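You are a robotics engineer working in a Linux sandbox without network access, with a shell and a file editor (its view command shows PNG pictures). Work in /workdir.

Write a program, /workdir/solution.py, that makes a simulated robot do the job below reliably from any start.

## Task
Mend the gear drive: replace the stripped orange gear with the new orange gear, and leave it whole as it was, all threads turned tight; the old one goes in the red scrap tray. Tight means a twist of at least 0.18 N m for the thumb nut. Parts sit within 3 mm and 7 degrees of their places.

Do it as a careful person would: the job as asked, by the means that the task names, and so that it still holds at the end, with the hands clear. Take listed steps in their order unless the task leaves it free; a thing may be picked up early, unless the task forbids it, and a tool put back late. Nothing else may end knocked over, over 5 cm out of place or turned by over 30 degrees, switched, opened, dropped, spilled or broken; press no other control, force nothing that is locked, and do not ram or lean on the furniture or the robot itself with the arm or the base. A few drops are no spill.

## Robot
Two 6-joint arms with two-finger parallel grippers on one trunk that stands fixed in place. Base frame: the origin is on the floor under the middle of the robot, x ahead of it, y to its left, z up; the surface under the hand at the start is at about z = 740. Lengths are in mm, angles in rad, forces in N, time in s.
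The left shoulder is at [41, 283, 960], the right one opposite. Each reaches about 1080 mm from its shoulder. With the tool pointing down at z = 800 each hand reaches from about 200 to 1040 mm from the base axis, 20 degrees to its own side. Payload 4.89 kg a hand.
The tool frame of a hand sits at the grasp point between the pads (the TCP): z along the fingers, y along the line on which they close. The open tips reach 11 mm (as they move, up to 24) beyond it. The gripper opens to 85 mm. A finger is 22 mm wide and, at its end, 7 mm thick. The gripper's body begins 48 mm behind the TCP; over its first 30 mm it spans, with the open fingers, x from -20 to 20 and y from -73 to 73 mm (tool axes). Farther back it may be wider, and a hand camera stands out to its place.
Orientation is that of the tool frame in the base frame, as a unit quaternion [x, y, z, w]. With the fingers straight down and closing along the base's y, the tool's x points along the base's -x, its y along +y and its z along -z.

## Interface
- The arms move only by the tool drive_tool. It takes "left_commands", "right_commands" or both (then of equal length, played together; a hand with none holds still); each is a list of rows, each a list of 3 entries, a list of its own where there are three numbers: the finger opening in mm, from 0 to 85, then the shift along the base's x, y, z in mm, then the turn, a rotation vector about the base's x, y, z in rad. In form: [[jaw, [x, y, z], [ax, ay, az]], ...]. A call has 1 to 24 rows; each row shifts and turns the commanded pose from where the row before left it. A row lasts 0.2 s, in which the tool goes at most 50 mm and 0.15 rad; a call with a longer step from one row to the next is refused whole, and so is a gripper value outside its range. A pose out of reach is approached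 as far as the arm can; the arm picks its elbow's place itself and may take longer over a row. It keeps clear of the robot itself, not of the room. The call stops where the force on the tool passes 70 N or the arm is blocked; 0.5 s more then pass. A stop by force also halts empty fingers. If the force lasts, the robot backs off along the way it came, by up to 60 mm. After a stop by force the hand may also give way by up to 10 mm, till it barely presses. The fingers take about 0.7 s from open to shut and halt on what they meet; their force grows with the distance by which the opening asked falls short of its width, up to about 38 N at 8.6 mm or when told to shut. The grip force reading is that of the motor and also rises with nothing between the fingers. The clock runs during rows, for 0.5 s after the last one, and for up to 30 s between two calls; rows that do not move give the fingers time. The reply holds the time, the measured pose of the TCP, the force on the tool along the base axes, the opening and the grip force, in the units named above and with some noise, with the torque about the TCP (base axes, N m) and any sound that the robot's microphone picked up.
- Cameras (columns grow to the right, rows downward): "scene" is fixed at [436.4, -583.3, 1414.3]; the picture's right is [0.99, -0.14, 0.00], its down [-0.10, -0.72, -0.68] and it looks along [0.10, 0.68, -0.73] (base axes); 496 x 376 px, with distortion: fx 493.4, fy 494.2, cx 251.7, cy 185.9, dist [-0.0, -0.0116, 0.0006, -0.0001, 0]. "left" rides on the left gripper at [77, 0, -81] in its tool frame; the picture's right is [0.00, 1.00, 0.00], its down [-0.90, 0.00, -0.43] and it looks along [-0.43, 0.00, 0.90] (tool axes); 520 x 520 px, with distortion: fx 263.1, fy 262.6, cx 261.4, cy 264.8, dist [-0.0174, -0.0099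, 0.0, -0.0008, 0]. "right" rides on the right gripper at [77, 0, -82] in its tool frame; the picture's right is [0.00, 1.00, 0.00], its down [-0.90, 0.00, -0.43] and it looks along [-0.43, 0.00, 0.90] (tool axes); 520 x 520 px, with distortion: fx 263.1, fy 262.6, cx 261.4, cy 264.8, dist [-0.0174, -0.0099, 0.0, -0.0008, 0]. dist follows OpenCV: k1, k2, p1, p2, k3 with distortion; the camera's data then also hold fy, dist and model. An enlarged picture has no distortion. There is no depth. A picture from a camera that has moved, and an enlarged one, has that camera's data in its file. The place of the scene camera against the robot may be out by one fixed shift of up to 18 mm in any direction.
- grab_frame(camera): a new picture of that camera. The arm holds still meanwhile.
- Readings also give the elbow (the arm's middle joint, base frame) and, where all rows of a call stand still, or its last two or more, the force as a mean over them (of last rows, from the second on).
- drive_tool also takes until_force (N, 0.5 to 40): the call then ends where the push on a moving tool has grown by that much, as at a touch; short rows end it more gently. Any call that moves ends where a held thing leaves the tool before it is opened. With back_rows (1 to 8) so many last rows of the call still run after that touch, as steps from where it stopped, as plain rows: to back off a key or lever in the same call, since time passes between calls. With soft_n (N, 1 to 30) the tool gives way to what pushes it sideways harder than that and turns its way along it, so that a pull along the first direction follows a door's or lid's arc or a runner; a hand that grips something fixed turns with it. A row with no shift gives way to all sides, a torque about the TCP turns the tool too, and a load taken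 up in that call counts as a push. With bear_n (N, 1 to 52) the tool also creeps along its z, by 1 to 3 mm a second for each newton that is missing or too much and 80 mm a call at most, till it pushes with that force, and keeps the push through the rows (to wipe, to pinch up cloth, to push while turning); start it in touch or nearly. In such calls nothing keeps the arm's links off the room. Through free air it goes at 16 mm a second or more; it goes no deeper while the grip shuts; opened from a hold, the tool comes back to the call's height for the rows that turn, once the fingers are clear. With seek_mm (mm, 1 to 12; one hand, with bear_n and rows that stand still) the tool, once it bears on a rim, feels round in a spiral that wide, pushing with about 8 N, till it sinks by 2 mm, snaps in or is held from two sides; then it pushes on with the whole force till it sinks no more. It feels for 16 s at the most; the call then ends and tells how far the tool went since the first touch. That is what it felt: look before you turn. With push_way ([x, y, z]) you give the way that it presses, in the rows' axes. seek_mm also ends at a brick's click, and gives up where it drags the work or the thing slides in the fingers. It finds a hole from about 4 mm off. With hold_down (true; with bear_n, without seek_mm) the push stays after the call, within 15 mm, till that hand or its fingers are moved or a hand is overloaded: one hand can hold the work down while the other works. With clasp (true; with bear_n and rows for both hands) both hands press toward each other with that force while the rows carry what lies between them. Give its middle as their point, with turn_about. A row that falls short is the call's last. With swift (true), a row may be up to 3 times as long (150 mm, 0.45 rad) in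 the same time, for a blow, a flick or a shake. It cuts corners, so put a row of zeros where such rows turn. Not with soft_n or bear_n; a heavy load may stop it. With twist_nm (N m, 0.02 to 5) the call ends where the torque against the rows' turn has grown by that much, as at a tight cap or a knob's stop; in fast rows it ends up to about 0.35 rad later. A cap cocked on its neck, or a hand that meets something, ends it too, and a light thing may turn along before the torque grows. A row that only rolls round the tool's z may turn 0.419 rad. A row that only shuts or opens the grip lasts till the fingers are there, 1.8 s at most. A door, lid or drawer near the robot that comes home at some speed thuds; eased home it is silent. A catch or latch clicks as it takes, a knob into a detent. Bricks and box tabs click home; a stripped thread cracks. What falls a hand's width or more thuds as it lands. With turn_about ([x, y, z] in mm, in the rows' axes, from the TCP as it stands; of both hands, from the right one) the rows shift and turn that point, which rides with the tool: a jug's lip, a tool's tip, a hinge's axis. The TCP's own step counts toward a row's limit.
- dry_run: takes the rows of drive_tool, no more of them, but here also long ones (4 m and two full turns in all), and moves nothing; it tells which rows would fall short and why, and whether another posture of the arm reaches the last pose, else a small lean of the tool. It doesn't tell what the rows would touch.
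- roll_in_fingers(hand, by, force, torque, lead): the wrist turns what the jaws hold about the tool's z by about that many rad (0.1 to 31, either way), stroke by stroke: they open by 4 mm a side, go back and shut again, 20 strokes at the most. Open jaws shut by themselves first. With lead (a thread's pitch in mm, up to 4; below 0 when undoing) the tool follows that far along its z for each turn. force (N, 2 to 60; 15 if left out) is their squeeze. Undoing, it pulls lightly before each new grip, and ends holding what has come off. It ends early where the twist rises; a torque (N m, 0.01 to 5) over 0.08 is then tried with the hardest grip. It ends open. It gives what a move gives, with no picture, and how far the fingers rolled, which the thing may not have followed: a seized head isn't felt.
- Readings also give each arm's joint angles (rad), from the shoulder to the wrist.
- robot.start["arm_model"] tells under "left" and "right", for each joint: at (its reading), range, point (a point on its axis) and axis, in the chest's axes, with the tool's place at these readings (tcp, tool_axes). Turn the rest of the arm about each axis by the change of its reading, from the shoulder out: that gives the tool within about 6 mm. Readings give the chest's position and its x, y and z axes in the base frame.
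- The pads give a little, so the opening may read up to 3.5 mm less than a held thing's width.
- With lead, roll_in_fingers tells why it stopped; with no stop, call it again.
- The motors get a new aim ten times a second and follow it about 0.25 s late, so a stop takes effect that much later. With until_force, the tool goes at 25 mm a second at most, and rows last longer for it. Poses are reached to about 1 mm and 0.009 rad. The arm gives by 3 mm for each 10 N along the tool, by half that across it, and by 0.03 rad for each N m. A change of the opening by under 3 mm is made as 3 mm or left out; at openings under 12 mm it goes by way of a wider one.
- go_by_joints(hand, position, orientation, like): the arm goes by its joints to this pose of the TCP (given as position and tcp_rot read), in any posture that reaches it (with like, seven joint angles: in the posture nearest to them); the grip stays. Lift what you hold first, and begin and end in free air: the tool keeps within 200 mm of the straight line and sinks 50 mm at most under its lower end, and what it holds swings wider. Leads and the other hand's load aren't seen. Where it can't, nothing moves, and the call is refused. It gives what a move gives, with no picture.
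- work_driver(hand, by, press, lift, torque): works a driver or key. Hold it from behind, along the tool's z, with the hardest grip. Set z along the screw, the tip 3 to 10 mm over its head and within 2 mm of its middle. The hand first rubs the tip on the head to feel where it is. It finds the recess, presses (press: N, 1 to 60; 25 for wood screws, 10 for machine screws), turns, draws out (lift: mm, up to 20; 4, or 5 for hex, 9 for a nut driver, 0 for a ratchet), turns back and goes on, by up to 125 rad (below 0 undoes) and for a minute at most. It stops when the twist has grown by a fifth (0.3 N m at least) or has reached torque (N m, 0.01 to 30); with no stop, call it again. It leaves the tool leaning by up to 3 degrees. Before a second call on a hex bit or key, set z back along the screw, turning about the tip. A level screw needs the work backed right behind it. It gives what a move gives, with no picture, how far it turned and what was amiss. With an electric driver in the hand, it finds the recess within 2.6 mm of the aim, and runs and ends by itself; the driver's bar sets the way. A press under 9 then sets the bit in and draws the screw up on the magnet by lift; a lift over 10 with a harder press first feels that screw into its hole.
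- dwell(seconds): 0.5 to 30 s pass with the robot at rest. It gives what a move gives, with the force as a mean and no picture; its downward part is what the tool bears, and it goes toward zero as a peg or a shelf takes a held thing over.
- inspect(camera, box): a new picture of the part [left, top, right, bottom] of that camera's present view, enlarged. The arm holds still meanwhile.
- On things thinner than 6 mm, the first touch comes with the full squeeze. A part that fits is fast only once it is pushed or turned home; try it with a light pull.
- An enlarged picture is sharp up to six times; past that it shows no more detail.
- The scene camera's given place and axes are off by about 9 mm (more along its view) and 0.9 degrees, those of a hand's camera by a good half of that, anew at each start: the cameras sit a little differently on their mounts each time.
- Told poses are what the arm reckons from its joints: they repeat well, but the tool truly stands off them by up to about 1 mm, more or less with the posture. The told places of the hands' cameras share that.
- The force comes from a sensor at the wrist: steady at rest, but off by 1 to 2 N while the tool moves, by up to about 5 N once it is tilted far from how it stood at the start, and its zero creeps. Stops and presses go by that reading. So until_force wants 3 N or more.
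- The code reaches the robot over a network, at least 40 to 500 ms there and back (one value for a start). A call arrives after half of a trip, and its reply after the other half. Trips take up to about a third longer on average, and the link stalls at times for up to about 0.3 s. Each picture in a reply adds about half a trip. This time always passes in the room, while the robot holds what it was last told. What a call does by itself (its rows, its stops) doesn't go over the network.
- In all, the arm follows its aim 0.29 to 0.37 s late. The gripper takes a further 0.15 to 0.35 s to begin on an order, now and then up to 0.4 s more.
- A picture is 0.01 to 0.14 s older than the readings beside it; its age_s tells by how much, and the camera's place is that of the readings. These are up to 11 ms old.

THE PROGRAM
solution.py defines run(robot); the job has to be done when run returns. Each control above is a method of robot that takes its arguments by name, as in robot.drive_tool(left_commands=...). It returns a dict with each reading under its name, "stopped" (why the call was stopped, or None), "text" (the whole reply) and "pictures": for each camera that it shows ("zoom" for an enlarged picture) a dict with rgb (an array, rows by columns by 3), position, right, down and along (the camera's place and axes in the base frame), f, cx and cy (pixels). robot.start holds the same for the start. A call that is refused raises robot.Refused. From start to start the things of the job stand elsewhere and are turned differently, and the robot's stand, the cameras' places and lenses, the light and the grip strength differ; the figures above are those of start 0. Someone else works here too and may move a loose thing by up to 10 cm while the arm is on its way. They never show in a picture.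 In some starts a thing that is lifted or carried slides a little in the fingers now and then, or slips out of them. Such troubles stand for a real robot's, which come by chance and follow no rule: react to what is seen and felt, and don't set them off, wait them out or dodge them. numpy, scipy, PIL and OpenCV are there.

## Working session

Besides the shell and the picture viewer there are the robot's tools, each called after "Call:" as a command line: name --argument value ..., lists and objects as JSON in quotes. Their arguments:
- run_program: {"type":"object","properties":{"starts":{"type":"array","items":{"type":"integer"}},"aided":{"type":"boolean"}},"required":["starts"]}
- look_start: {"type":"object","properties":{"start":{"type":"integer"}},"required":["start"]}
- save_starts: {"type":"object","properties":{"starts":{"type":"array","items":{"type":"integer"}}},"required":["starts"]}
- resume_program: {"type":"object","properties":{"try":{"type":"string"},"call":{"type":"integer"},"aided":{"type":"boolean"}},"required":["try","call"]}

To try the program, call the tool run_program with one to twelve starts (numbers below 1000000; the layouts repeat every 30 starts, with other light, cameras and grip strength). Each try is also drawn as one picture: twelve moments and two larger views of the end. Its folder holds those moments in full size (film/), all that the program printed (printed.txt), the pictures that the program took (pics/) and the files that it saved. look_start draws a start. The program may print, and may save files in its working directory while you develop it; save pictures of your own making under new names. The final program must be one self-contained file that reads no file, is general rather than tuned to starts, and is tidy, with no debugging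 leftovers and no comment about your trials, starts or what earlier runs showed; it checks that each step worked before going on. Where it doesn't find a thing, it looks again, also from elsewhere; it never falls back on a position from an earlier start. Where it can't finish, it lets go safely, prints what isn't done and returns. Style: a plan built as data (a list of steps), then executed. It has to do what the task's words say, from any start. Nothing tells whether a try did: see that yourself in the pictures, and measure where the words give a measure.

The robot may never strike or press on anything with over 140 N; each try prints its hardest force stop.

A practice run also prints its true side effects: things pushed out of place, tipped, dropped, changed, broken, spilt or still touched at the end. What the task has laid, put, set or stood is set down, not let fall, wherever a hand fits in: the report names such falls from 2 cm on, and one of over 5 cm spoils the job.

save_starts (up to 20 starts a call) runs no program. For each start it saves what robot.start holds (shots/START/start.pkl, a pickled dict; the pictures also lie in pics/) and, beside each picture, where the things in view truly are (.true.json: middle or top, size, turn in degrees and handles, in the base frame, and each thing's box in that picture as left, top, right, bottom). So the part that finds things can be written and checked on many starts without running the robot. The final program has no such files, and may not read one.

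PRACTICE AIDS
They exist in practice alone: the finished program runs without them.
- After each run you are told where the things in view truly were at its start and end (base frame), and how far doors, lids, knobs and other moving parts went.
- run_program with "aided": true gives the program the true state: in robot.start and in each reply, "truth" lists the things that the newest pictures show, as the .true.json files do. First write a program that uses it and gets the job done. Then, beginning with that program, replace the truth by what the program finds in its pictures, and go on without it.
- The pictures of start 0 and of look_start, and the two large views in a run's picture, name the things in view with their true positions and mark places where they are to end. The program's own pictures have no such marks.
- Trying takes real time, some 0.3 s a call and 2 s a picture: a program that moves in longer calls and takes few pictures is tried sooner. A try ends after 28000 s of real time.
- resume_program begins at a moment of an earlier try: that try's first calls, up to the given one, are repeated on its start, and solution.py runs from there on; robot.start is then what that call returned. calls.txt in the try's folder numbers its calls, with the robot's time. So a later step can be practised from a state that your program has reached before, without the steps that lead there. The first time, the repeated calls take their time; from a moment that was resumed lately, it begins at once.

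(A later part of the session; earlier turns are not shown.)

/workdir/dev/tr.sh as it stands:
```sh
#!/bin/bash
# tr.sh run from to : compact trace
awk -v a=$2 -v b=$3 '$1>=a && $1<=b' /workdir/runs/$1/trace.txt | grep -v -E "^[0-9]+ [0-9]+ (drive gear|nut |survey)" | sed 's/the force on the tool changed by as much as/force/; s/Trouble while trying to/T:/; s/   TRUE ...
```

Call:
run_program --starts '[70,71,72,73,74,80,81,87]'

```text
start 70: the program ran to its end; ended at 948 s after 516 calls; force stops 0; side effects: none; picture: runs/020_start70/film.png
truly, at the start (base frame, mm): small green gear middle [490.0, -63.0, 782.0], turned -70.0 degrees; new orange gear middle [380.0, -287.0, 752.0], turned -74.0 degrees; large blue gear middle [490.0, -156.0, 782.0], turned -90.0 degrees; wooden strip middle [490.0, -110.0, 792.0], turned -90.0 degrees; thumb nut middle [490.0, -18.0, 802.0], turned -90.0 degrees; thumb nut middle [490.0, -202.0, 802.0], turned -90.0 degrees; stripped orange gear middle [490.0, -105.0, 782.0], turned -90.0 degrees; red scrap tray top [495.0, 125.0, 752.0], turned -90.0 degrees; red scrap tray middle [495.0, 125.0, 760.0], turned -90.0 degrees; gear drive leaflet middle [750.0, -81.0, 873.0], turned -83.0 degrees; yellow painting t-shirt middle [655.0, 421.0, 775.0], its own corners (two of the hem, then the upper outer ends) [[659.0, 502.0, 742.0], [678.0, 426.0, 741.0], [557.0, 405.0, 741.0], [728.0, 482.0, 743.0]], the middle of its top edge [602.0, 329.0, 742.0], 17% lying open; drive base middle [490.0, -110.0, 777.0], turned -90.0 degrees; black work board middle [455.0, -110.0, 747.0], turned -90.0 degrees
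truly, at the end (base frame, mm): small green gear middle [491.0, -64.0, 782.0], turned -71.0 degrees; new orange gear middle [490.0, -106.0, 782.0], turned -1.0 degrees; large blue gear middle [490.0, -156.0, 782.0], turned -91.0 degrees; wooden strip middle [490.0, -110.0, 792.0], turned -90.0 degrees; thumb nut middle [491.0, -18.0, 802.0], turned -69.0 degrees; thumb nut middle [489.0, -202.0, 802.0], turned -71.0 degrees; stripped orange gear middle [494.0, 126.0, 756.0], turned -180.0 degrees; red scrap tray top [495.0, 125.0, 752.0], turned -90.0 degrees; red scrap tray middle [495.0, 125.0, 760.0], turned -90.0 degrees; drive base middle [490.0, -110.0, 777.0], turned -90.0 degrees; black work board middle [455.0, -110.0, 747.0], turned -90.0 degrees; gear drive leaflet middle [750.0, -81.0, 873.0], turned -83.0 degrees
948 The drive is mended and the stripped gear lies in the scrap tray.

start 71: the program ran to its end; ended at 942 s after 574 calls; force stops 0; side effects: none; picture: runs/020_start71/film.png
truly, at the start (base frame, mm): small green gear middle [490.0, -63.0, 782.0], turned -70.0 degrees; new orange gear middle [582.0, -170.0, 752.0], turned 15.0 degrees; large blue gear middle [490.0, -157.0, 782.0], turned -90.0 degrees; wooden strip middle [490.0, -110.0, 792.0], turned -90.0 degrees; thumb nut middle [490.0, -18.0, 802.0], turned -90.0 degrees; thumb nut middle [490.0, -202.0, 802.0], turned -90.0 degrees; stripped orange gear middle [490.0, -106.0, 782.0], turned -90.0 degrees; red scrap tray top [495.0, 125.0, 752.0], turned -90.0 degrees; red scrap tray middle [495.0, 125.0, 760.0], turned -90.0 degrees; yellow painting t-shirt middle [655.0, 421.0, 775.0], its own corners (two of the hem, then the upper outer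 ends) [[660.0, 502.0, 742.0], [678.0, 426.0, 741.0], [557.0, 405.0, 741.0], [728.0, 482.0, 743.0]], the middle of its top edge [602.0, 329.0, 742.0], 17% lying open; drive base middle [490.0, -110.0, 777.0], turned -90.0 degrees; black work board middle [455.0, -110.0, 747.0], turned -90.0 degrees; gear drive leaflet middle [796.0, -55.0, 873.0], turned -101.0 degrees
truly, at the end (base frame, mm): small green gear middle [490.0, -62.0, 782.0], turned -71.0 degrees; new orange gear middle [490.0, -105.0, 782.0], turned 90.0 degrees; large blue gear middle [489.0, -155.0, 782.0], turned -91.0 degrees; wooden strip middle [490.0, -108.0, 792.0], turned -90.0 degrees; thumb nut middle [491.0, -17.0, 802.0], turned -69.0 degrees; thumb nut middle [489.0, -201.0, 802.0], turned -65.0 degrees; stripped orange gear middle [495.0, 126.0, 756.0], turned -180.0 degrees; red scrap tray top [495.0, 125.0, 752.0], turned -90.0 degrees; red scrap tray middle [495.0, 125.0, 760.0], turned -90.0 degrees; drive base middle [490.0, -109.0, 777.0], turned -90.0 degrees; black work board middle [455.0, -110.0, 747.0], turned -90.0 degrees; gear drive leaflet middle [796.0, -55.0, 873.0], turned -101.0 degrees
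542 Trouble while trying to put the second nut on its stud: the fingers missed the second nut
942 The drive is mended and the stripped gear lies in the scrap tray.

start 72: the program ran to its end; ended at 1261 s after 696 calls; force stops 0; side effects: none; picture: runs/020_start72/film.png
truly, at the start (base frame, mm): small green gear middle [440.0, -113.0, 782.0], turned -70.0 degrees; new orange gear middle [320.0, -362.0, 752.0], turned 160.0 degrees; large blue gear middle [440.0, -206.0, 782.0], turned -90.0 degrees; wooden strip middle [440.0, -160.0, 792.0], turned -90.0 degrees; thumb nut middle [440.0, -68.0, 802.0], turned -90.0 degrees; thumb nut middle [440.0, -252.0, 802.0], turned -90.0 degrees; stripped orange gear middle [440.0, -155.0, 782.0], turned -90.0 degrees; red scrap tray top [445.0, 75.0, 752.0], turned -90.0 degrees; gear drive leaflet middle [736.0, -70.0, 873.0], turned -92.0 degrees; red scrap tray middle [445.0, 75.0, 760.0], turned -90.0 degrees; drive base middle [440.0, -160.0, 777.0], turned -90.0 degrees; yellow painting t-shirt middle [605.0, 371.0, 775.0], its own corners (two of the hem, then the upper outer ends) [[609.0, 452.0, 742.0], [628.0, 376.0, 741.0], [507.0, 355.0, 741.0], [678.0, 432.0, 743.0]], the middle of its top edge [552.0, 279.0, 742.0], 17% lying open; black work board middle [405.0, -160.0, 747.0], turned -90.0 degrees; folded red t-shirt middle [610.0, -703.0, 771.0], turned -89.0 degrees; folded blue t-shirt middle [619.0, -698.0, 750.0], turned -91.0 degrees
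truly, at the end (base frame, mm): small green gear middle [440.0, -114.0, 782.0], turned -74.0 degrees; new orange gear middle [440.0, -156.0, 782.0], turned -90.0 degrees; large blue gear middle [440.0, -207.0, 782.0], turned -93.0 degrees; wooden strip middle [440.0, -161.0, 792.0], turned -90.0 degrees; thumb nut middle [441.0, -68.0, 802.0], turned -62.0 degrees; thumb nut middle [439.0, -252.0, 802.0], turned -137.0 degrees; stripped orange gear middle [446.0, 73.0, 756.0], turned -180.0 degrees; red scrap tray top [445.0, 75.0, 752.0], turned -90.0 degrees; red scrap tray middle [445.0, 75.0, 760.0], turned -90.0 degrees; drive base middle [440.0, -160.0, 777.0], turned -90.0 degrees; black work board middle [405.0, -160.0, 747.0], turned -90.0 degrees; gear drive leaflet middle [736.0, -70.0, 873.0], turned -92.0 degrees; yellow painting t-shirt middle [605.0, 371.0, 775.0], its own corners (two of the hem, then the upper outer ends) [[609.0, 452.0, 742.0], [628.0, 376.0, 741.0], [507.0, 355.0, 741.0], [678.0, 432.0, 743.0]], the middle of its top edge [552.0, 279.0, 742.0], 17% lying open
561 Trouble while trying to put the strip back: the arm was stopped (stopped in row 6 (right hand): the held thing left the tool; the commanded pose is now the measured one)
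654 Trouble while trying to put the strip back: the arm was stopped (stopped in row 9 (right hand): the held thing left the tool; the commanded pose is now the measured one)
777 Trouble while trying to put the strip back: the arm was stopped (stopped in row 11 (right hand): the held thing left the tool; the commanded pose is now the measured one)
1261 The drive is mended and the stripped gear lies in the scrap tray.

start 73: the program ran to its end; ended at 1000 s after 663 calls; force stops 0; side effects: none; picture: runs/020_start73/film.png
truly, at the start (base frame, mm): small green gear middle [540.0, -13.0, 782.0], turned -70.0 degrees; new orange gear middle [454.0, -234.0, 752.0], turned -141.0 degrees; large blue gear middle [540.0, -107.0, 782.0], turned -90.0 degrees; wooden strip middle [540.0, -60.0, 792.0], turned -90.0 degrees; thumb nut middle [540.0, 32.0, 802.0], turned -90.0 degrees; thumb nut middle [540.0, -152.0, 802.0], turned -90.0 degrees; stripped orange gear middle [540.0, -56.0, 782.0], turned -90.0 degrees; red scrap tray top [545.0, 175.0, 752.0], turned -90.0 degrees; drive base middle [540.0, -60.0, 777.0], turned -90.0 degrees; black work board middle [505.0, -60.0, 747.0], turned -90.0 degrees; red scrap tray middle [545.0, 175.0, 760.0], turned -90.0 degrees; gear drive leaflet middle [846.0, -54.0, 873.0], turned -97.0 degrees; yellow painting t-shirt middle [705.0, 471.0, 775.0], its own corners (two of the hem, then the upper outer ends) [[710.0, 552.0, 742.0], [728.0, 476.0, 741.0], [607.0, 455.0, 741.0], [778.0, 532.0, 743.0]], the middle of its top edge [652.0, 379.0, 742.0], 17% lying open
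truly, at the end (base frame, mm): small green gear middle [541.0, -13.0, 782.0], turned -69.0 degrees; new orange gear middle [540.0, -55.0, 782.0], turned -33.0 degrees; large blue gear middle [539.0, -106.0, 782.0], turned -93.0 degrees; wooden strip middle [539.0, -60.0, 792.0], turned -90.0 degrees; thumb nut middle [541.0, 32.0, 802.0], turned -64.0 degrees; thumb nut middle [539.0, -152.0, 802.0], turned -1.0 degrees; stripped orange gear middle [545.0, 175.0, 756.0], turned 180.0 degrees; red scrap tray top [545.0, 175.0, 752.0], turned -90.0 degrees; red scrap tray middle [545.0, 175.0, 760.0], turned -90.0 degrees; drive base middle [540.0, -60.0, 777.0], turned -90.0 degrees; black work board middle [505.0, -60.0, 747.0], turned -90.0 degrees
444 Trouble while trying to put the strip back: the arm was stopped (stopped in row 11 (right hand): the held thing left the tool; the commanded pose is now the measured one)
513 Trouble while trying to put the strip back: the arm was stopped (stopped in row 8 (right hand): the held thing left the tool; the commanded pose is now the measured one)
606 Trouble while trying to put the strip back: the strip does not go on as it is held
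1000 The drive is mended and the stripped gear lies in the scrap tray.

start 74: the program ran to its end; ended at 881 s after 584 calls; force stops 0; side effects: none; picture: runs/020_start74/film.png
truly, at the start (base frame, mm): small green gear middle [440.0, -113.0, 782.0], turned -70.0 degrees; new orange gear middle [388.0, -349.0, 752.0], turned 50.0 degrees; large blue gear middle [440.0, -206.0, 782.0], turned -90.0 degrees; wooden strip middle [440.0, -160.0, 792.0], turned -90.0 degrees; thumb nut middle [440.0, -68.0, 802.0], turned -90.0 degrees; thumb nut middle [440.0, -252.0, 802.0], turned -90.0 degrees; stripped orange gear middle [440.0, -155.0, 782.0], turned -90.0 degrees; red scrap tray top [445.0, 75.0, 752.0], turned -90.0 degrees; red scrap tray middle [445.0, 75.0, 760.0], turned -90.0 degrees; gear drive leaflet middle [706.0, -111.0, 873.0], turned -96.0 degrees; yellow painting t-shirt middle [605.0, 371.0, 775.0], its own corners (two of the hem, then the upper outer ends) [[609.0, 452.0, 742.0], [628.0, 376.0, 741.0], [507.0, 355.0, 741.0], [678.0, 432.0, 743.0]], the middle of its top edge [552.0, 279.0, 742.0], 17% lying open; drive base middle [440.0, -160.0, 777.0], turned -90.0 degrees; black work board middle [405.0, -160.0, 747.0], turned -90.0 degrees; folded red t-shirt middle [610.0, -703.0, 771.0], turned -89.0 degrees
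truly, at the end (base frame, mm): small green gear middle [441.0, -114.0, 782.0], turned -70.0 degrees; new orange gear middle [440.0, -156.0, 782.0], turned 149.0 degrees; large blue gear middle [440.0, -207.0, 782.0], turned -90.0 degrees; wooden strip middle [440.0, -160.0, 792.0], turned -91.0 degrees; thumb nut middle [441.0, -68.0, 802.0], turned -70.0 degrees; thumb nut middle [439.0, -252.0, 802.0], turned -69.0 degrees; stripped orange gear middle [446.0, 76.0, 756.0], turned -180.0 degrees; red scrap tray top [445.0, 75.0, 752.0], turned -90.0 degrees; red scrap tray middle [445.0, 75.0, 760.0], turned -90.0 degrees; drive base middle [440.0, -160.0, 777.0], turned -90.0 degrees; gear drive leaflet middle [706.0, -111.0, 873.0], turned -96.0 degrees; black work board middle [405.0, -160.0, 747.0], turned -90.0 degrees; yellow painting t-shirt middle [605.0, 371.0, 775.0], its own corners (two of the hem, then the upper outer ends) [[609.0, 452.0, 742.0], [628.0, 376.0, 741.0], [507.0, 355.0, 741.0], [678.0, 432.0, 743.0]], the middle of its top edge [552.0, 279.0, 742.0], 17% lying open
881 The drive is mended and the stripped gear lies in the scrap tray.

start 80: the program ran to its end; ended at 1003 s after 613 calls; force stops 0; side effects: none; picture: runs/020_start80/film.png
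truly, at the start (base frame, mm): small green gear middle [440.0, -163.0, 782.0], turned -70.0 degrees; new orange gear middle [336.0, -248.0, 752.0], turned 135.0 degrees; large blue gear middle [440.0, -256.0, 782.0], turned -90.0 degrees; wooden strip middle [440.0, -210.0, 792.0], turned -90.0 degrees; thumb nut middle [440.0, -118.0, 802.0], turned -90.0 degrees; thumb nut middle [440.0, -302.0, 802.0], turned -90.0 degrees; stripped orange gear middle [440.0, -205.0, 782.0], turned -90.0 degrees; red scrap tray top [445.0, 25.0, 752.0], turned -90.0 degrees; red scrap tray middle [445.0, 25.0, 760.0], turned -90.0 degrees; gear drive leaflet middle [716.0, -165.0, 873.0], turned -98.0 degrees; folded red t-shirt middle [610.0, -753.0, 771.0], turned -89.0 degrees; yellow painting t-shirt middle [605.0, 321.0, 775.0], its own corners (two of the hem, then the upper outer ends) [[609.0, 402.0, 742.0], [628.0, 326.0, 741.0], [507.0, 305.0, 741.0], [678.0, 382.0, 743.0]], the middle of its top edge [552.0, 229.0, 742.0], 17% lying open; drive base middle [440.0, -210.0, 777.0], turned -90.0 degrees; folded blue t-shirt middle [619.0, -748.0, 750.0], turned -91.0 degrees; black work board middle [405.0, -210.0, 747.0], turned -90.0 degrees
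truly, at the end (base frame, mm): small green gear middle [441.0, -163.0, 782.0], turned -70.0 degrees; new orange gear middle [440.0, -205.0, 782.0], turned -90.0 degrees; large blue gear middle [440.0, -255.0, 782.0], turned -90.0 degrees; wooden strip middle [440.0, -209.0, 792.0], turned -90.0 degrees; thumb nut middle [441.0, -117.0, 802.0], turned -67.0 degrees; thumb nut middle [439.0, -301.0, 802.0], turned -134.0 degrees; stripped orange gear middle [446.0, 24.0, 756.0], turned 180.0 degrees; red scrap tray top [445.0, 25.0, 752.0], turned -90.0 degrees; red scrap tray middle [445.0, 25.0, 760.0], turned -90.0 degrees; drive base middle [440.0, -209.0, 777.0], turned -90.0 degrees; black work board middle [405.0, -210.0, 747.0], turned -90.0 degrees; gear drive leaflet middle [716.0, -165.0, 873.0], turned -98.0 degrees
1003 The drive is mended and the stripped gear lies in the scrap tray.

start 81: the program ran to its end; ended at 1057 s after 548 calls; force stops 0; side effects: none; picture: runs/020_start81/film.png
truly, at the start (base frame, mm): small green gear middle [440.0, -163.0, 782.0], turned -70.0 degrees; new orange gear middle [337.0, -269.0, 752.0], turned -100.0 degrees; large blue gear middle [440.0, -256.0, 782.0], turned -90.0 degrees; wooden strip middle [440.0, -210.0, 792.0], turned -90.0 degrees; thumb nut middle [440.0, -118.0, 802.0], turned -90.0 degrees; thumb nut middle [440.0, -302.0, 802.0], turned -90.0 degrees; stripped orange gear middle [440.0, -205.0, 782.0], turned -90.0 degrees; red scrap tray top [445.0, 25.0, 752.0], turned -90.0 degrees; red scrap tray middle [445.0, 25.0, 760.0], turned -90.0 degrees; gear drive leaflet middle [733.0, -135.0, 873.0], turned -91.0 degrees; yellow painting t-shirt middle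 [605.0, 321.0, 775.0], its own corners (two of the hem, then the upper outer ends) [[609.0, 402.0, 742.0], [628.0, 326.0, 741.0], [507.0, 305.0, 741.0], [678.0, 382.0, 743.0]], the middle of its top edge [552.0, 229.0, 742.0], 17% lying open; drive base middle [440.0, -210.0, 777.0], turned -90.0 degrees; black work board middle [405.0, -210.0, 747.0], turned -90.0 degrees; folded red t-shirt middle [610.0, -753.0, 771.0], turned -89.0 degrees; folded blue t-shirt middle [619.0, -748.0, 750.0], turned -91.0 degrees
truly, at the end (base frame, mm): small green gear middle [440.0, -164.0, 782.0], turned -70.0 degrees; new orange gear middle [440.0, -206.0, 782.0], turned 30.0 degrees; large blue gear middle [439.0, -257.0, 782.0], turned -90.0 degrees; wooden strip middle [439.0, -210.0, 792.0], turned -90.0 degrees; thumb nut middle [441.0, -118.0, 802.0], turned -70.0 degrees; thumb nut middle [439.0, -302.0, 802.0], turned -74.0 degrees; stripped orange gear middle [444.0, 24.0, 756.0], turned -180.0 degrees; red scrap tray top [445.0, 25.0, 752.0], turned -90.0 degrees; red scrap tray middle [445.0, 25.0, 760.0], turned -90.0 degrees; drive base middle [440.0, -210.0, 777.0], turned -90.0 degrees; black work board middle [405.0, -210.0, 747.0], turned -90.0 degrees; gear drive leaflet middle [733.0, -135.0, 873.0], turned -91.0 degrees
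1056 The drive is mended and the stripped gear lies in the scrap tray.

start 87: the program ran to its end; ended at 1192 s after 637 calls; force stops 0; side effects: none; picture: runs/020_start87/film.png
truly, at the start (base frame, mm): small green gear middle [440.0, -113.0, 782.0], turned -70.0 degrees; new orange gear middle [342.0, -293.0, 752.0], turned 101.0 degrees; large blue gear middle [440.0, -206.0, 782.0], turned -90.0 degrees; wooden strip middle [440.0, -160.0, 792.0], turned -90.0 degrees; thumb nut middle [440.0, -68.0, 802.0], turned -90.0 degrees; thumb nut middle [440.0, -252.0, 802.0], turned -90.0 degrees; stripped orange gear middle [440.0, -155.0, 782.0], turned -90.0 degrees; red scrap tray top [408.0, 16.0, 752.0], turned -178.0 degrees; gear drive leaflet middle [722.0, -95.0, 873.0], turned -85.0 degrees; red scrap tray middle [408.0, 16.0, 760.0], turned -178.0 degrees; drive base middle [440.0, -160.0, 777.0], turned -90.0 degrees; black work board middle [405.0, -160.0, 747.0], turned -90.0 degrees; folded red t-shirt middle [610.0, -703.0, 771.0], turned -89.0 degrees; folded blue t-shirt middle [619.0, -698.0, 750.0], turned -91.0 degrees; yellow painting t-shirt middle [605.0, 371.0, 775.0], its own corners (two of the hem, then the upper outer ends) [[609.0, 452.0, 742.0], [628.0, 376.0, 741.0], [507.0, 355.0, 741.0], [678.0, 432.0, 743.0]], the middle of its top edge [552.0, 279.0, 742.0], 17% lying open
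truly, at the end (base frame, mm): small green gear middle [440.0, -114.0, 782.0], turned -70.0 degrees; new orange gear middle [440.0, -156.0, 782.0], turned -150.0 degrees; large blue gear middle [439.0, -207.0, 782.0], turned -91.0 degrees; wooden strip middle [440.0, -159.0, 792.0], turned -90.0 degrees; thumb nut middle [441.0, -68.0, 802.0], turned -71.0 degrees; thumb nut middle [439.0, -252.0, 802.0], turned -135.0 degrees; stripped orange gear middle [408.0, 16.0, 756.0], turned -88.0 degrees; red scrap tray top [408.0, 16.0, 752.0], turned -178.0 degrees; red scrap tray middle [408.0, 16.0, 760.0], turned -178.0 degrees; drive base middle [440.0, -160.0, 777.0], turned -90.0 degrees; black work board middle [405.0, -160.0, 747.0], turned -90.0 degrees; gear drive leaflet middle [722.0, -95.0, 873.0], turned -85.0 degrees; yellow painting t-shirt middle [605.0, 371.0, 775.0], its own corners (two of the hem, then the upper outer ends) [[609.0, 452.0, 742.0], [628.0, 376.0, 741.0], [507.0, 355.0, 741.0], [678.0, 432.0, 743.0]], the middle of its top edge [552.0, 279.0, 742.0], 17% lying open
1192 The drive is mended and the stripped gear lies in the scrap tray.
```

```bash
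cd /workdir; for s in 70 71 72 73 74 80 81 87; do echo "== $s"; grep proof runs/020_start$s/trace.txt | awk '{printf "%s ", $4} END {print " grip", $8}'; done; dev/tr.sh 020_start72 280 480
```

```text
== 70
0.18 0.17 0.16 0.20 0.14 0.18 0.15 0.10 0.02 0.20 0.21 0.27 0.06 0.06 0.08 0.09 0.06 0.14 0.24 0.15 0.24 0.21 0.22 0.26  grip 36.10
== 71
0.18 0.15 0.15 0.12 0.10 0.09 -0.03 0.17 0.20 0.21 0.24 0.25 0.16 0.10 0.05 -0.01 0.26 0.16 0.14 0.14 0.15 0.13 0.10 0.09 -0.02 0.11 0.19 0.19 0.30  grip 32.50
== 72
0.14 0.12 0.09 -0.01 0.26 0.10 0.08 0.08 0.01 0.11 0.12 0.15 0.21 0.16 0.21 0.31  grip 29.90
== 73
0.10 0.13 0.14 0.13 0.13 0.10 0.10 0.07 -0.04 0.12 0.21 0.19 0.12 0.08 0.02 0.06 0.23 0.26 0.15 0.13 0.16 0.21 0.24 0.21 0.21 0.38  grip 34.60
== 74
0.11 0.11 0.14 0.16 0.15 0.12 0.12 0.10 0.01 -0.06 0.16 0.20 0.13 0.10 -0.01 0.05 0.20 0.23 0.24 0.31 0.02 0.03 0.07 0.09 0.07 0.07 0.17 0.14 0.17 0.18 0.17 0.19 0.18 0.14 0.15 0.10 0.03 -0.07 0.20 0.31  grip 39.80
== 80
0.09 0.12 0.10 0.17 0.15 0.15 0.16 0.13 0.12 0.12 0.05 0.13 0.17 0.17 0.14 0.17 0.12 0.06 0.13 0.20 0.12 0.12 0.08 0.06 0.20 0.24 0.15 0.10 0.08 0.01 0.24 0.06 0.07 0.07 0.12 0.10 0.10 0.10 0.01 0.11 0.13 0.12 0.24 0.07 0.11 0.16 0.27  grip 32.80
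== 81
0.08 0.16 0.10 0.19 0.21 0.15 0.15 0.07 0.08 0.21 0.24 0.26 0.04 0.05 0.07 0.08 0.08 0.09 0.15 0.15 0.17 0.16 0.09 0.18 0.17 0.18 0.18 0.16 0.09 -0.05 0.18 0.26  grip 40.40
== 87
0.08 0.10 0.11 0.12 0.14 0.13 0.12 0.12 0.11 0.04 -0.06 0.15 0.14 0.12 0.13 0.09 0.03 -0.07 0.12 0.17 0.12 0.05 -0.02 0.01 0.09 0.17 0.12 0.08 -0.01 0.02 0.21 0.22 0.15 0.07 -0.01 0.04 0.20 0.35 0.09 0.09 0.04 0.00 0.04 0.09 0.12 0.14 0.08 0.20 0.23 0.29  grip 37.90
285 529 drive (440.2 -160.2 747.7 y0.3 l-0.0,0.0) 0.91
285 529 locate new 0.74 0.91 (440.2 -156.2 786.8 y0.4 l-0.0,0.0)
285 529 fitted new gear (-0.0 -0.3 0.1 y-0.1 l-0.0,0.0)
285 529 step put the strip back
288 532 locate strip 0.88 0.95 (344.8 -186.5 753.1 y-0.2 l-0.1,-1.0)
288 532 looks 0.91 0.37
298 556 grasp strip (344.9 -186.5 773.4 y89.8 l-0.0,-0.0) (344.9 -186.2 772.9 y90.0 l-0.1,-0.2) 20.00 20.00
301 562   stop: row 6 : the held thing left the tool; the commanded  [-0.7, 0.1, -0.6] [-0.01, -0.12, 0.01] [397.4, -174.6, 855.1]
301 562 !! T: put the strip back: the arm was stopped (stopped in row 6 (right hand): the held thing left the tool; the commanded pose is now the measured one)
302 563 step put the strip back
305 566 locate strip 0.24 0.27 (386.1 -182.5 754.0 y144.6 l-0.9,0.9)
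316 573 search strip 0.75 (372.6 -175.0 753.0 y-25.7 l0.0,0.0)
319 582 locate strip 0.64 0.95 (372.1 -175.0 759.3 y-25.4 l-0.5,-7.2)
319 582 search strip 0.51 (353.4 -214.6 753.0 y-25.7 l0.0,0.0)
322 589 locate strip 0.48 0.59 (354.4 -212.7 756.5 y154.1 l-2.9,-7.4)
330 602 hunt strip (397.1 -174.8 753.0 y-41.2 l0.0,0.0) 0.96 (371.8 -174.9 759.6 y-25.3 l0.3,-6.2)
338 618 tumbled strip 0.94 0.63 (372.0 -174.8 759.0 y-25.4 l-0.9,-7.9)
349 643 grasp strip (370.9 -174.2 780.2 y64.4 l-1.6,-3.4) (370.6 -173.9 780.3 y64.5 l-1.7,-3.6) 20.34 20.00
355 650 drive (440.4 -160.4 747.7 y0.3 l0.0,0.0) 0.85
356 654   stop: row 9 : the held thing left the tool; the commanded  [-0.5, 0.4, -0.3] [-0.05, -0.07, 0.02] [448.7, -159.4, 854.3]
356 654 !! T: put the strip back: the arm was stopped (stopped in row 9 (right hand): the held thing left the tool; the commanded pose is now the measured one)
357 656 step put the strip back
360 659 locate strip 0.16 0.24 (436.8 -152.3 757.0 y140.5 l0.6,0.9)
371 666 search strip 0.51 (465.8 -168.3 753.0 y-87.4 l0.0,0.0)
374 675 locate strip 0.34 0.44 (477.7 -168.5 758.0 y93.2 l-0.2,0.1)
374 675 search strip 0.45 (285.8 -189.9 753.0 y0.0 l0.0,0.0)
377 683 locate strip 0.49 0.63 (274.1 -180.5 749.7 y-179.9 l0.1,1.7)
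385 696 hunt strip (447.9 -160.5 753.0 y-32.6 l0.0,0.0) 0.79 (454.2 -169.0 790.8 y-87.5 l6.1,7.0)
393 713 tumbled strip 0.80 0.62 (454.4 -168.9 790.6 y-87.4 l4.3,6.9)
399 726 grasp strip (408.5 -171.0 812.6 y2.4 l-0.0,-0.0) (409.1 -170.9 812.5 y2.7 l-0.2,0.1) 20.53 20.00
406 745   stop: row 22 : force [-0.6, 0.0, -0.1] [0.03, -0.11, -0.01] [342.7, -233.3, 774.1]
407 746 set down strip True -0.61
412 754 locate strip 0.93 0.95 (344.4 -184.9 752.9 y0.1 l-0.1,-1.0)
412 754 looks 0.91 0.39
418 770 grasp strip (344.4 -185.0 773.4 y90.1 l0.0,-0.0) (344.3 -185.1 773.3 y89.9 l0.0,0.0) 20.00 20.00
421 778   stop: row 11 : the held thing left the tool; the commanded [-0.4, 0.3, -1.1] [-0.03, -0.06, 0.0] [443.3, -163.8, 859.0]
421 778 !! T: put the strip back: the arm was stopped (stopped in row 11 (right hand): the held thing left the tool; the commanded pose is now the measured one)
422 779 step put the strip back
425 781 locate strip 0.32 0.29 (460.5 -152.5 753.4 y98.2 l-0.2,-0.1)
436 788 search strip 0.46 (429.5 -178.6 753.0 y-82.3 l0.0,0.0)
439 798 locate strip 0.30 0.42 (424.2 -179.4 757.8 y-82.2 l0.2,0.3)
439 798 search strip 0.46 (285.5 -189.4 753.0 y0.0 l0.0,0.0)
442 806 locate strip 0.48 0.66 (274.0 -180.3 749.2 y-179.9 l0.2,1.1)
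450 820 hunt strip (443.2 -164.0 753.0 y-76.2 l0.0,0.0) 0.83 (428.8 -177.3 790.6 y-81.9 l6.5,-2.6)
458 836 tumbled strip 0.86 0.66 (428.9 -177.1 790.7 y-82.0 l3.1,-3.0)
463 847 grasp strip (383.6 -183.3 805.0 y8.1 l-0.0,-0.0) (383.9 -183.4 804.3 y8.3 l0.4,0.3) 20.27 20.00
470 865   stop: row 22 : force [-0.1, 0.3, 0.0] [-0.02, -0.05, 0.02] [332.1, -227.5, 773.3]
471 867 set down strip True -0.36
476 874 locate strip 0.89 0.95 (332.8 -183.1 752.9 y0.3 l-0.1,-1.3)
476 874 looks 0.87 0.38
```

```bash
cd /workdir; grep -n -A70 "step screw the second nut down" runs/020_start80/trace.txt | grep -v locate | cut -c1-150 | head -70; ls runs/020_start80; grep -B3 -A12 "tighten" runs/020_start80/trace.txt | grep step
```

```text
182:322 575 step screw the second nut down
184-326 579 nut (438.9 -117.4 815.4 y72.3 l0.1,0.1) 42.00
186-330 587 nut (439.1 -117.1 814.6 y144.2 l-0.2,0.3) 27.20
188-334 597 nut (439.1 -117.1 814.1 y-143.4 l-0.3,0.3) 27.60
190-338 607 nut (439.3 -117.1 813.0 y-72.3 l-0.3,0.1) 25.60
192-342 617 nut (439.1 -117.0 812.1 y-0.4 l-0.4,0.1) 27.20
194-346 626 nut (439.2 -117.5 811.3 y71.6 l-0.2,0.1) 27.60
196-350 636 nut (439.1 -116.8 810.8 y143.7 l-0.1,0.0) 25.60
198-354 646 nut (439.4 -116.8 809.9 y-144.2 l-0.1,0.2) 27.90
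199-357 655   stop: row 9 : the torque grew by the amount asked; the com [-0.1, -0.2, 0.8] [0.02, 0.09, -0.15] [438.9, -117.7, 821.0]
201-358 655 nut (439.0 -117.5 809.2 y54.9 l0.2,0.1) 26.00
202-358 655 step tighten the second nut
204-360 657 nut (438.8 -117.5 809.5 y55.4 l0.1,0.0) 39.10
205-367 666 proof 0.09 0.04 27.90 56.31 32.70
206-370 669 proof 0.12 0.04 27.90 52.21 32.70
207-373 673 proof 0.10 0.04 27.90 48.41 32.70
208-376 676 proof 0.17 0.04 27.90 44.31 32.70
209-379 680 proof 0.15 0.04 27.90 40.35 32.40
210-382 683 proof 0.15 0.04 27.90 36.36 32.80
211-385 687 proof 0.16 0.04 27.90 32.16 32.80
212-388 690 proof 0.13 0.04 27.60 28.24 33.00
213-391 694 proof 0.12 0.04 27.60 24.01 32.90
214-394 697 proof 0.12 0.04 27.20 20.04 32.30
215-397 701 proof 0.05 0.04 26.80 15.87 33.40
216-400 704 proof 0.13 0.04 26.00 12.06 33.00
218-402 706 nut (440.0 -117.6 809.4 y68.9 l0.1,0.0) 39.10
219-409 715 proof 0.17 0.04 27.90 34.08 33.10
220-412 718 proof 0.17 0.04 27.90 29.80 33.00
221-415 722 proof 0.14 0.04 27.90 25.65 32.70
222-418 725 proof 0.17 0.04 27.60 21.79 32.70
223-421 729 proof 0.12 0.04 27.20 17.49 32.80
224-424 732 proof 0.06 0.04 26.80 13.44 32.60
225-427 736 proof 0.13 0.04 26.00 9.76 32.70
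226-430 739 proof 0.20 0.04 26.00 6.07 33.00
228-432 741 nut (439.8 -117.5 809.6 y64.3 l0.0,0.0) 39.10
229-439 750 proof 0.12 0.04 27.60 65.25 32.70
230-442 754 proof 0.12 0.04 27.20 61.08 32.30
231-445 757 proof 0.08 0.04 26.80 57.13 33.10
232-448 760 proof 0.06 0.04 26.40 52.87 32.70
233-451 764 proof 0.20 0.04 26.00 49.54 32.70
234-454 768 proof 0.24 0.04 26.00 46.01 32.70
236-456 769 nut (439.7 -117.5 809.5 y59.7 l0.0,0.0) 39.10
237-463 778 proof 0.15 0.04 27.60 60.83 32.30
238-466 782 proof 0.10 0.04 27.20 56.72 32.70
239-469 785 proof 0.08 0.04 26.80 52.46 32.70
240-472 789 proof 0.01 0.04 26.40 48.41 33.10
241-475 792 proof 0.24 0.04 26.00 45.18 32.60
243-476 792 nut (440.0 -117.5 809.5 y58.5 l0.1,-0.1) 26.00
244-478 796 step put the first nut on its stud
246-480 798 looks 0.95 0.44
247-480 798 collar 0.25
248-485 809 grasp first nut (452.5 -373.5 774.1 y-0.3 l0.0,-0.0) (452.9 -373.7 774.2 y-0.3 l-0.2,0.1) 27.11 27.90
249-491 815 drive gear 13 0.60
250-491 815 drive gear 9 0.44
251-491 815 drive (439.2 -209.3 747.5 y-0.3 l0.0,-0.0) 0.80
calls.txt
film
film.png
pics
printed.txt
solution.py
trace.txt
358 655 step tighten the second nut
541 919 step tighten the first nut
```

```bash
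cd /workdir; ls dev dev/v1; for r in 003 004 005 006 007 008 009 010; do echo "== $r"; head -c 1500 runs/${r}_start0/printed.txt; echo; done | cut -c1-200 | head -150
```

```text
dev:
a1.py
a2.py
a3.py
a4.py
a5.py
a6.py
aided1.py
all.py
base.py
build.sh
cp.py
data.py
ed.py
fix.pkl
lab.py
m0.png
m1.png
m2.png
m3.png
m4.png
mont.py
p1_geom.py
p2_vision.py
p2b_map.py
p3_hand.py
p4_parts.py
p5_job.py
p9_dev.py
summ.py
summ2.py
t.png
t0.py
t1.py
t2.png
t2.py
t3.py
t4.py
t5.py
t6.py
t7.py
tile.py
tr.sh
u1.py
u2.py
u3.py
u4.py
u5.py
u6.py
v0.py
v1
x_drop.py

dev/v1:
p1_geom.py
p2_vision.py
p2b_map.py
p3_hand.py
p4_parts.py
p5_job.py
p9_dev.py
== 003
clock: 2.2
left_position: [595.5, 209.8, 994.4]
left_tcp_rot: [0.0, 1.0, 0.0, 0.0]
left_force: [0.0, 0.1, -0.2]
left_mean force: [-0.02, 0.03, 0.03]
left_moment: [-0.02, 0.01, 0.0]
left_finger_gap: 85.3
left_grip_force: 0.1
left_joint angles: [0.14, 0.22, 0.0, 1.712, 1.932, 1.571, 0.14]
left_elbow: [151.0, 399.9, 1375.1]
right_position: [559.8, -59.9, 899.9]
right_tcp_rot: [0.0, 1.0, 0.0, 0.0]
right_force: [-0.6, 0.4, 0.0]
right_mean force: [-0.27, 1.11, -0.41]
right_moment: [-0.07, -0.09, 0.02]
right_finger_gap: 85.3
right_grip_force: 0.1
right_joint angles: [0.405, 0.408, 0.0, 1.721, 2.129, 1.571, 0.405]
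right_elbow: [213.0, -346.9, 1349.8]
right joints allow a turn about the tool's z of: [2.618, -3.316]
chest position: [0.1, 0.1, 960.0]
chest axes: [[1.0, 0.0, 0.0], [0.0, 1.0, 0.0], [0.0, 0.0, 1.0]]
dict_keys([])
{'position': array([482.7, -59.9, 982.2]), 'right': array([-7.e-04,  1.e+00,  1.e-04]), 'down': array([9.032e-01, 6.000e-04, 4.293e-01]), 'along': array([ 4.293e-01,  5.000e-04, -9.032e-01]), 'f': 387

== 004
touch 85 t 7.5 p [429.7, -99.9, 758.7] F [-0.1, 0.6, 0.9] M [-0.07, -0.03, -0.01] gap 85.3 gf 0.0 stop stopped in row 12 (right hand): the force on the tool changed by as much as was asked; the comman
  dwell t 8.6 p [429.7, -99.9, 758.7] F [-0.3, 0.1, 0.4] M [-0.04, -0.06, 0.0] gap 85.3 gf 0.1 stop None
touch 65 t 14.2 p [430.7, -100.0, 765.2] F [0.1, 1.6, 1.5] M [-0.2, 0.05, 0.02] gap 65.1 gf 0.1 stop stopped in row 9 (right hand): the force on the tool changed by as much as was asked; the commanded
  dwell t 15.3 p [430.6, -100.0, 765.2] F [0.2, 1.5, 1.0] M [-0.22, 0.02, 0.01] gap 65.1 gf 0.1 stop None
touch 55 t 20.8 p [429.5, -99.9, 767.9] F [-0.2, 0.8, 0.7] M [-0.12, -0.02, 0.0] gap 55.1 gf 0.0 stop stopped in row 8 (right hand): the force on the tool changed by as much as was asked; the commande
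  dwell t 21.9 p [429.4, -99.9, 767.9] F [-0.1, 0.6, 0.5] M [-0.09, 0.01, -0.01] gap 55.1 gf 0.1 stop None
touch 36 t 27.2 p [430.2, -99.9, 770.7] F [-0.3, 1.7, 0.9] M [-0.23, -0.08, 0.0] gap 36.5 gf 0.0 stop stopped in row 6 (right hand): the force on the tool changed by as much as was asked; the commande
  dwell t 28.3 p [430.2, -99.9, 770.7] F [-0.2, 1.3, 1.0] M [-0.2, -0.02, 0.0] gap 36.5 gf 0.1 stop None
touch 28 t 33.3 p [4
== 005
at nut t 4.0 p [540.0, -151.4, 821.4] F [0.1, 0.1, -0.4] M [-0.02, 0.02, 0.01] gap 42.4 gf 0.1 stop None
2.775
grip t 8.0 p [540.1, -151.5, 821.6] F [-0.3, -0.4, 0.7] M [-0.04, -0.11, -0.03] gap 27.5 gf 37.5 stop None
undone t 12.0 p [539.8, -151.5, 822.5] F [-0.6, 0.2, -0.7] M [-0.08, -0.07, -0.02] gap 27.5 gf 38.1 stop None
-2.876 [-0.08, -0.44, -0.47]
[([540.0, 33.0, 802.0], -90.0, 0), ([540.0, -151.0, 803.0], -126.0, 0)]
  pull t 13.8 p [539.9, -151.4, 824.2] F [-0.5, 0.3, -1.5] M [-0.18, -0.06, 0.0] gap 27.5 gf 37.3 stop None
grip t 21.6 p [539.9, -151.0, 823.0] F [-0.5, 1.3, 0.1] M [-0.2, -0.09, 0.0] gap 25.9 gf 38.1 stop None
undone t 25.6 p [540.1, -151.4, 824.1] F [-1.0, 0.5, -0.3] M [-0.16, -0.14, -0.01] gap 25.9 gf 37.7 stop None
-2.871 [-0.65, -0.63, -0.57]
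[([540.0, 33.0, 802.0], -90.0, 0), ([540.0, -151.0, 805.0], -157.0, 0)]
  pull t 27.4 p [540.2, -151.6, 825.8] F [-0.6, 1.1, -1.4] M [-0.29, -0.07, -0.02] gap 25.9 gf 38.0 stop None
grip t 35.4 p [540.1, -151.2, 824.2] F [-0.8, 1.4, 0.1] M [-0.13, -0.09, -0.01] gap 27.3 gf 38.2 stop None
undone t 39.4 p [539.8, -151.6, 825.6] F [-0.5, 0.1, 0.0] M [-0.06, -0.05, -0.03] gap 25.9 gf 37.5 stop None
-2.873 [-0.44, -0.14, -0.16]
[([540.0, 32.0, 802.0], -90.0, 0), ([540.0, -152.0, 805.0], 158.0, 0)]
  pull t 41.2 p [539.9, -151.6, 826.9] F [-0.2, 0.4, -0.7] M [-0.19, -0.02, 0.0] gap 25.9 gf 38.0 stop None
grip t 49.0 p [540.2, -151.5, 826.1] F [0.1, -0.1, 0.8] M [-0.09, 0.01, 0.0] gap 27.3 gf 37.7 stop None
undone t 5
== 006
5 pull -0.67 -1.92 [540.4, -152.2, 832.3]
[([540.0, 32.0, 804.0], -90.0, 0), ([540.0, -152.0, 810.0], 59.0, 0)]
6 pull 0.06 -0.36 [539.8, -152.0, 834.2]
[([539.0, 32.0, 802.0], -90.0, 0), ([540.0, -152.0, 812.0], 23.0, 0)]
7 pull -0.66 -0.71 [540.1, -151.7, 835.3]
[([539.0, 32.0, 802.0], -90.0, 0), ([540.0, -152.0, 812.0], -14.0, 0)]
lift t 104.8 p [539.6, -151.7, 852.9] F [-0.9, 0.1, -0.9] M [0.0, -0.1, 0.01] gap 27.3 gf 37.7 stop None
down t 110.6 p [440.2, -59.4, 778.6] F [0.1, 0.9, 0.8] M [-0.11, -0.01, 0.02] gap 26.7 gf 37.9 stop stopped in row 3 (right hand): the force on the tool changed by as much as was asked; the commanded 
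5 pull -0.32 -2.56 [539.7, 32.9, 832.5]
[([539.0, 33.0, 810.0], 32.0, 0), ([440.0, -59.0, 755.0], -18.0, 0)]
6 pull -0.15 -0.59 [539.5, 32.9, 833.8]
[([539.0, 33.0, 811.0], -4.0, 0), ([440.0, -59.0, 755.0], -18.0, 0)]
7 pull -0.41 -0.86 [539.3, 32.9, 835.6]
[([539.0, 33.0, 812.0], -40.0, 0), ([440.0, -59.0, 755.0], -18.0, 0)]
lift t 219.0 p [539.2, 33.4, 853.6] F [-0.6, -0.1, -1.1] M [0.01, -0.06, 0.0] gap 25.9 gf 37.7 stop None
down t 224.5 p [440.1, 20.3, 778.8] F [-0.9, 0.7, 0.2] M [-0.06, -0.12, 0.03] gap 25.9 gf 38.1 stop stopped in row 3 (right hand): the force on the tool changed by as much as was asked; the commanded 
-3.058
touch gear t 239.3 p [506.0, -25.3, 840.9] F [-0.7, 0.2, 0.2] M [-0.03, -0.1, 0.02] gap 32.1 gf
== 007
207.07123067001896 -2.986
settle t 233.3 p [539.3, -59.5, 861.3] yaw 90.16 F [-1.0, 1.1, -0.2] M [-0.17, -0.12, 0.0] gap 32.1 gf 0.0 
[ 0.0014  0.0014 -0.0028]
settle t 234.3 p [539.3, -59.5, 859.8] yaw 90.16 F [-0.6, 0.9, -0.1] M [-0.12, -0.08, 0.02] gap 32.1 gf 0.1 
[ 0.0014  0.0014 -0.0028]
settle t 235.3 p [539.3, -59.5, 859.8] yaw 90.16 F [-0.8, 0.6, -0.2] M [-0.08, -0.09, 0.01] gap 32.1 gf 0.1 
[ 0.0014  0.0014 -0.0028]
settle t 236.3 p [539.3, -59.5, 859.8] yaw 89.68 F [-0.5, 0.6, -0.1] M [-0.1, -0.06, 0.01] gap 32.1 gf 0.0 
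[0.0014 0.0014 0.0057]
[0.3, 0, 0] [ 0.   0.1 -0.4]
[0.3, 0, 0] [0. 0. 0.]
[0.3, 0, 0] [ 1.  -0.1  0. ]
[-0.3, 0, 0] [0. 0. 0.]
[-0.3, 0, 0] [-0.9  0.1 -0.2]
[-0.3, 0, 0] [0. 0. 0.]
[0, 0.3, 0] [0. 0. 0.]
[0, 0.3, 0] [0. 0. 0.]
[0, -0.3, 0] [0. 0. 0.]
[0, -0.3, 0] [0. 0. 0.]
touch gear t 250.6 p [539.4, -59.4, 810.1] yaw 89.84 F [-0.5, 0.5, 1.8] M [-0.05, -0.04, 0.02] gap 32.1 gf 0.3 stopped in row 5 (right hand): the force on the tool changed by as muc
strip t 253.0 p [539.3, -59.4, 812.1] yaw 89.68 F [-0.1, 0.6, 0.7] M [-0.1, 0.01, 0.01] gap 20.0 gf 37.5 
lifted t 255.6 p [539.3, -59.2, 837.2] yaw 89.84 F [-0.1, -0.9, -0.5] M [0.13, 0.0, 0.01] gap 20.0 gf 37.9 
[([540.0, -60.0, 818.0], -90.0, 1), ([540.0, -55.0, 782.0], -90.0, 0)] [([540.0, -59.0, 777.0], -90.0, 0)]
down t 262.0 p [370.5, -59.9, 772.0] yaw 89.84 F [-0.5, 0.5, 0.5] M [-0.08, -0.08, 0.02] gap 20.0 gf 38.0 stopped in row 5 (right hand): the force on the tool changed by as muc
gear t
== 008
[ 0.1  0.5 -0.5] [0.072, 0.353, 0.0, 1.974, 2.328, 1.567, 0.077] [0.003, 1.0, 0.002, 0.001]
[-0.6  0.4 -0.4] [0.075, 0.361, 0.0, 1.99, 2.353, 1.567, 0.08] [0.003, 1.0, 0.002, 0.001]
[-0.3  0.2 -0.8] [0.077, 0.349, 0.0, 1.979, 2.332, 1.567, 0.082] [0.003, 1.0, 0.002, 0.001]
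[ 0.1  0.6 -0.5] [0.08, 0.37, 0.0, 1.976, 2.347, 1.567, 0.086] [0.003, 1.0, 0.002, 0.001]
[-0.2  0.3 -0.4] [0.075, 0.358, 0.0, 1.967, 2.327, 1.567, 0.08] [0.003, 1.0, 0.003, 0.001]
[-0.2  0.5  0.1] [0.08, 0.368, 0.0, 1.976, 2.347, 1.567, 0.086] [0.003, 1.0, 0.002, 0.001]
[-1.1  0.5 -0.5] [0.079, 0.353, 0.0, 1.976, 2.33, 1.567, 0.084] [0.003, 1.0, 0.002, 0.001]
[-1.  -0.3 -0.5] [0.08, 0.361, 0.0, 1.988, 2.353, 1.567, 0.086] [0.003, 1.0, 0.002, 0.001]
[-1.1 -0.8 -0.8] [0.077, 0.349, 0.0, 1.981, 2.332, 1.567, 0.084] [0.003, 1.0, 0.002, 0.001]
[-0.6 -0.3 -0.6] [0.08, 0.37, 0.0, 1.977, 2.349, 1.567, 0.086] [0.003, 1.0, 0.002, 0.001]
gear t 326.5 p [562.5, -246.4, 768.4] yaw 92.75 F [-0.5, -0.3, 0.1] M [0.01, -0.07, 0.02] gap 53.7 gf 37.8 
    [[([539.0, -54.0, 838.0], -120.0, 1)]]
gear down t 335.2 p [539.9, -55.4, 795.1] yaw 104.70 F [-0.6, 0.2, 0.1] M [-0.03, -0.06, 0.05] gap 53.2 gf 38.0 
    [[([540.0, -55.0, 783.0], -120.0, 1)], [([539.0, -106.0, 782.0], -90.0, 0)], [([540.0, -13.0, 782.0], -70.0, 0)]]
    [[([540.0, -55.0, 782.0], -120.0, 0)]]
strip t 344.6 p [371.2, -59.7, 773.0] yaw 90.00 F [-0.2, 1.1, 0.3] M [-0.15, -0.02, 0.03] gap 20.0 gf 37.4 
    [[([540.0, -59.0, 828.0], -90.0, 1), ([546.0, 176.0, 
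== 009
Traceback (most recent call last):
  File "solution.py", line 59, in run
    print(a.last['text'].split('right_position')[1][:400])
          ~~~~~~~~~~~~~~~~~~~~~~~~~~~~~~~~~~~~~~^^^
IndexError: list index out of range

== 010
[0.25, 0, 0]  0.1,0.0,0.1 0.1,0.0,0.1 0.1,0.0,0.1 0.9,-0.1,0.1 0.9,-0.1,0.1 0.9,-0.1,0.1 0.9,-0.1,0.1 0.9,-0.1,0.1 2.2,-0.1,0.1 2.2,-0.1,0.1 2.2,-0.1,0.1 2.2,-0.1,0.1 2.2,-0.1,0.1 3.0,-0.2,0.2
[0, 0.25, 0]  0.1,0.0,0.0 0.1,0.9,-0.2 0.1,0.9,-0.1 0.1,0.9,-0.1 0.1,0.9,-0.1 0.1,0.9,-0.1 -0.6,1.4,0.0 -0.5,1.4,-0.1 -0.5,1.4,-0.1 -0.4,2.6,-0.2 -0.4,2.6,-0.2 -0.4,2.6,-0.2 -0.4,2.6,-0.2 -0.4,2.6,-0.
[0, 0, -0.25]  0.0,0.0,0.0 0.0,0.4,-0.4 0.0,0.6,-0.5 0.0,0.6,-0.5 0.0,0.6,-0.5 0.1,0.6,-1.5 0.0,0.6,-1.5 0.0,0.6,-1.5 0.0,0.6,-1.5 0.0,0.6,-1.5 0.2,0.7,-2.7 0.1,0.7,-2.7 0.1,0.7,-2.7 0.1,0.7,-2.7
0.267 0.267 0.258 0.258 0.258 0.258 0.258 0.25 0.25 0.25 0.25 0.241 [ 0.  -0.1  0. ]
open [0.01, 0.01, 0.01, 0.01]
shut 0.0 -0.11447692961329094
1.4 -0.05; 3.3 -0.05; 4.8 -0.04; 6.9 -0.05; 8.3 -0.03; 10.1 -0.04; 11.7 -0.04; 13.6 -0.02; 15.2 -0.02; 17.2 -0.02; 18.8 -0.03; 20.5 -0.02; 
tw 0.10 t 82.1 p [540.2, -151.6, 822.0] yaw -4.36 F [0.0, 0.5, 0.0] M [-0.06, 0.01, -0.1] gap 28.1 gf 38.3 stopped in row 12 (right hand): the torque grew by the amount asked; t
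stopped in row 12 (right hand): the torque grew by the amount asked; the commanded pose is now the measured one -0.03
[([540.0, 32.0, 802.0], -90.0, 0), ([540.0, -152.0, 802.0], -94.0, 0)]
tw 0.20 t 89.2 p [540.0, -151.7, 822.1] yaw -14.36 F [0.7, 1.1, -0.6] M [-0.15, -0.01, -0.09] gap 28.1 gf 37.6 stopped in row 6 (right hand): the torque grew by the amount asked; th
stopped in row 6 (right hand): the torque grew by the amount asked; the com
```

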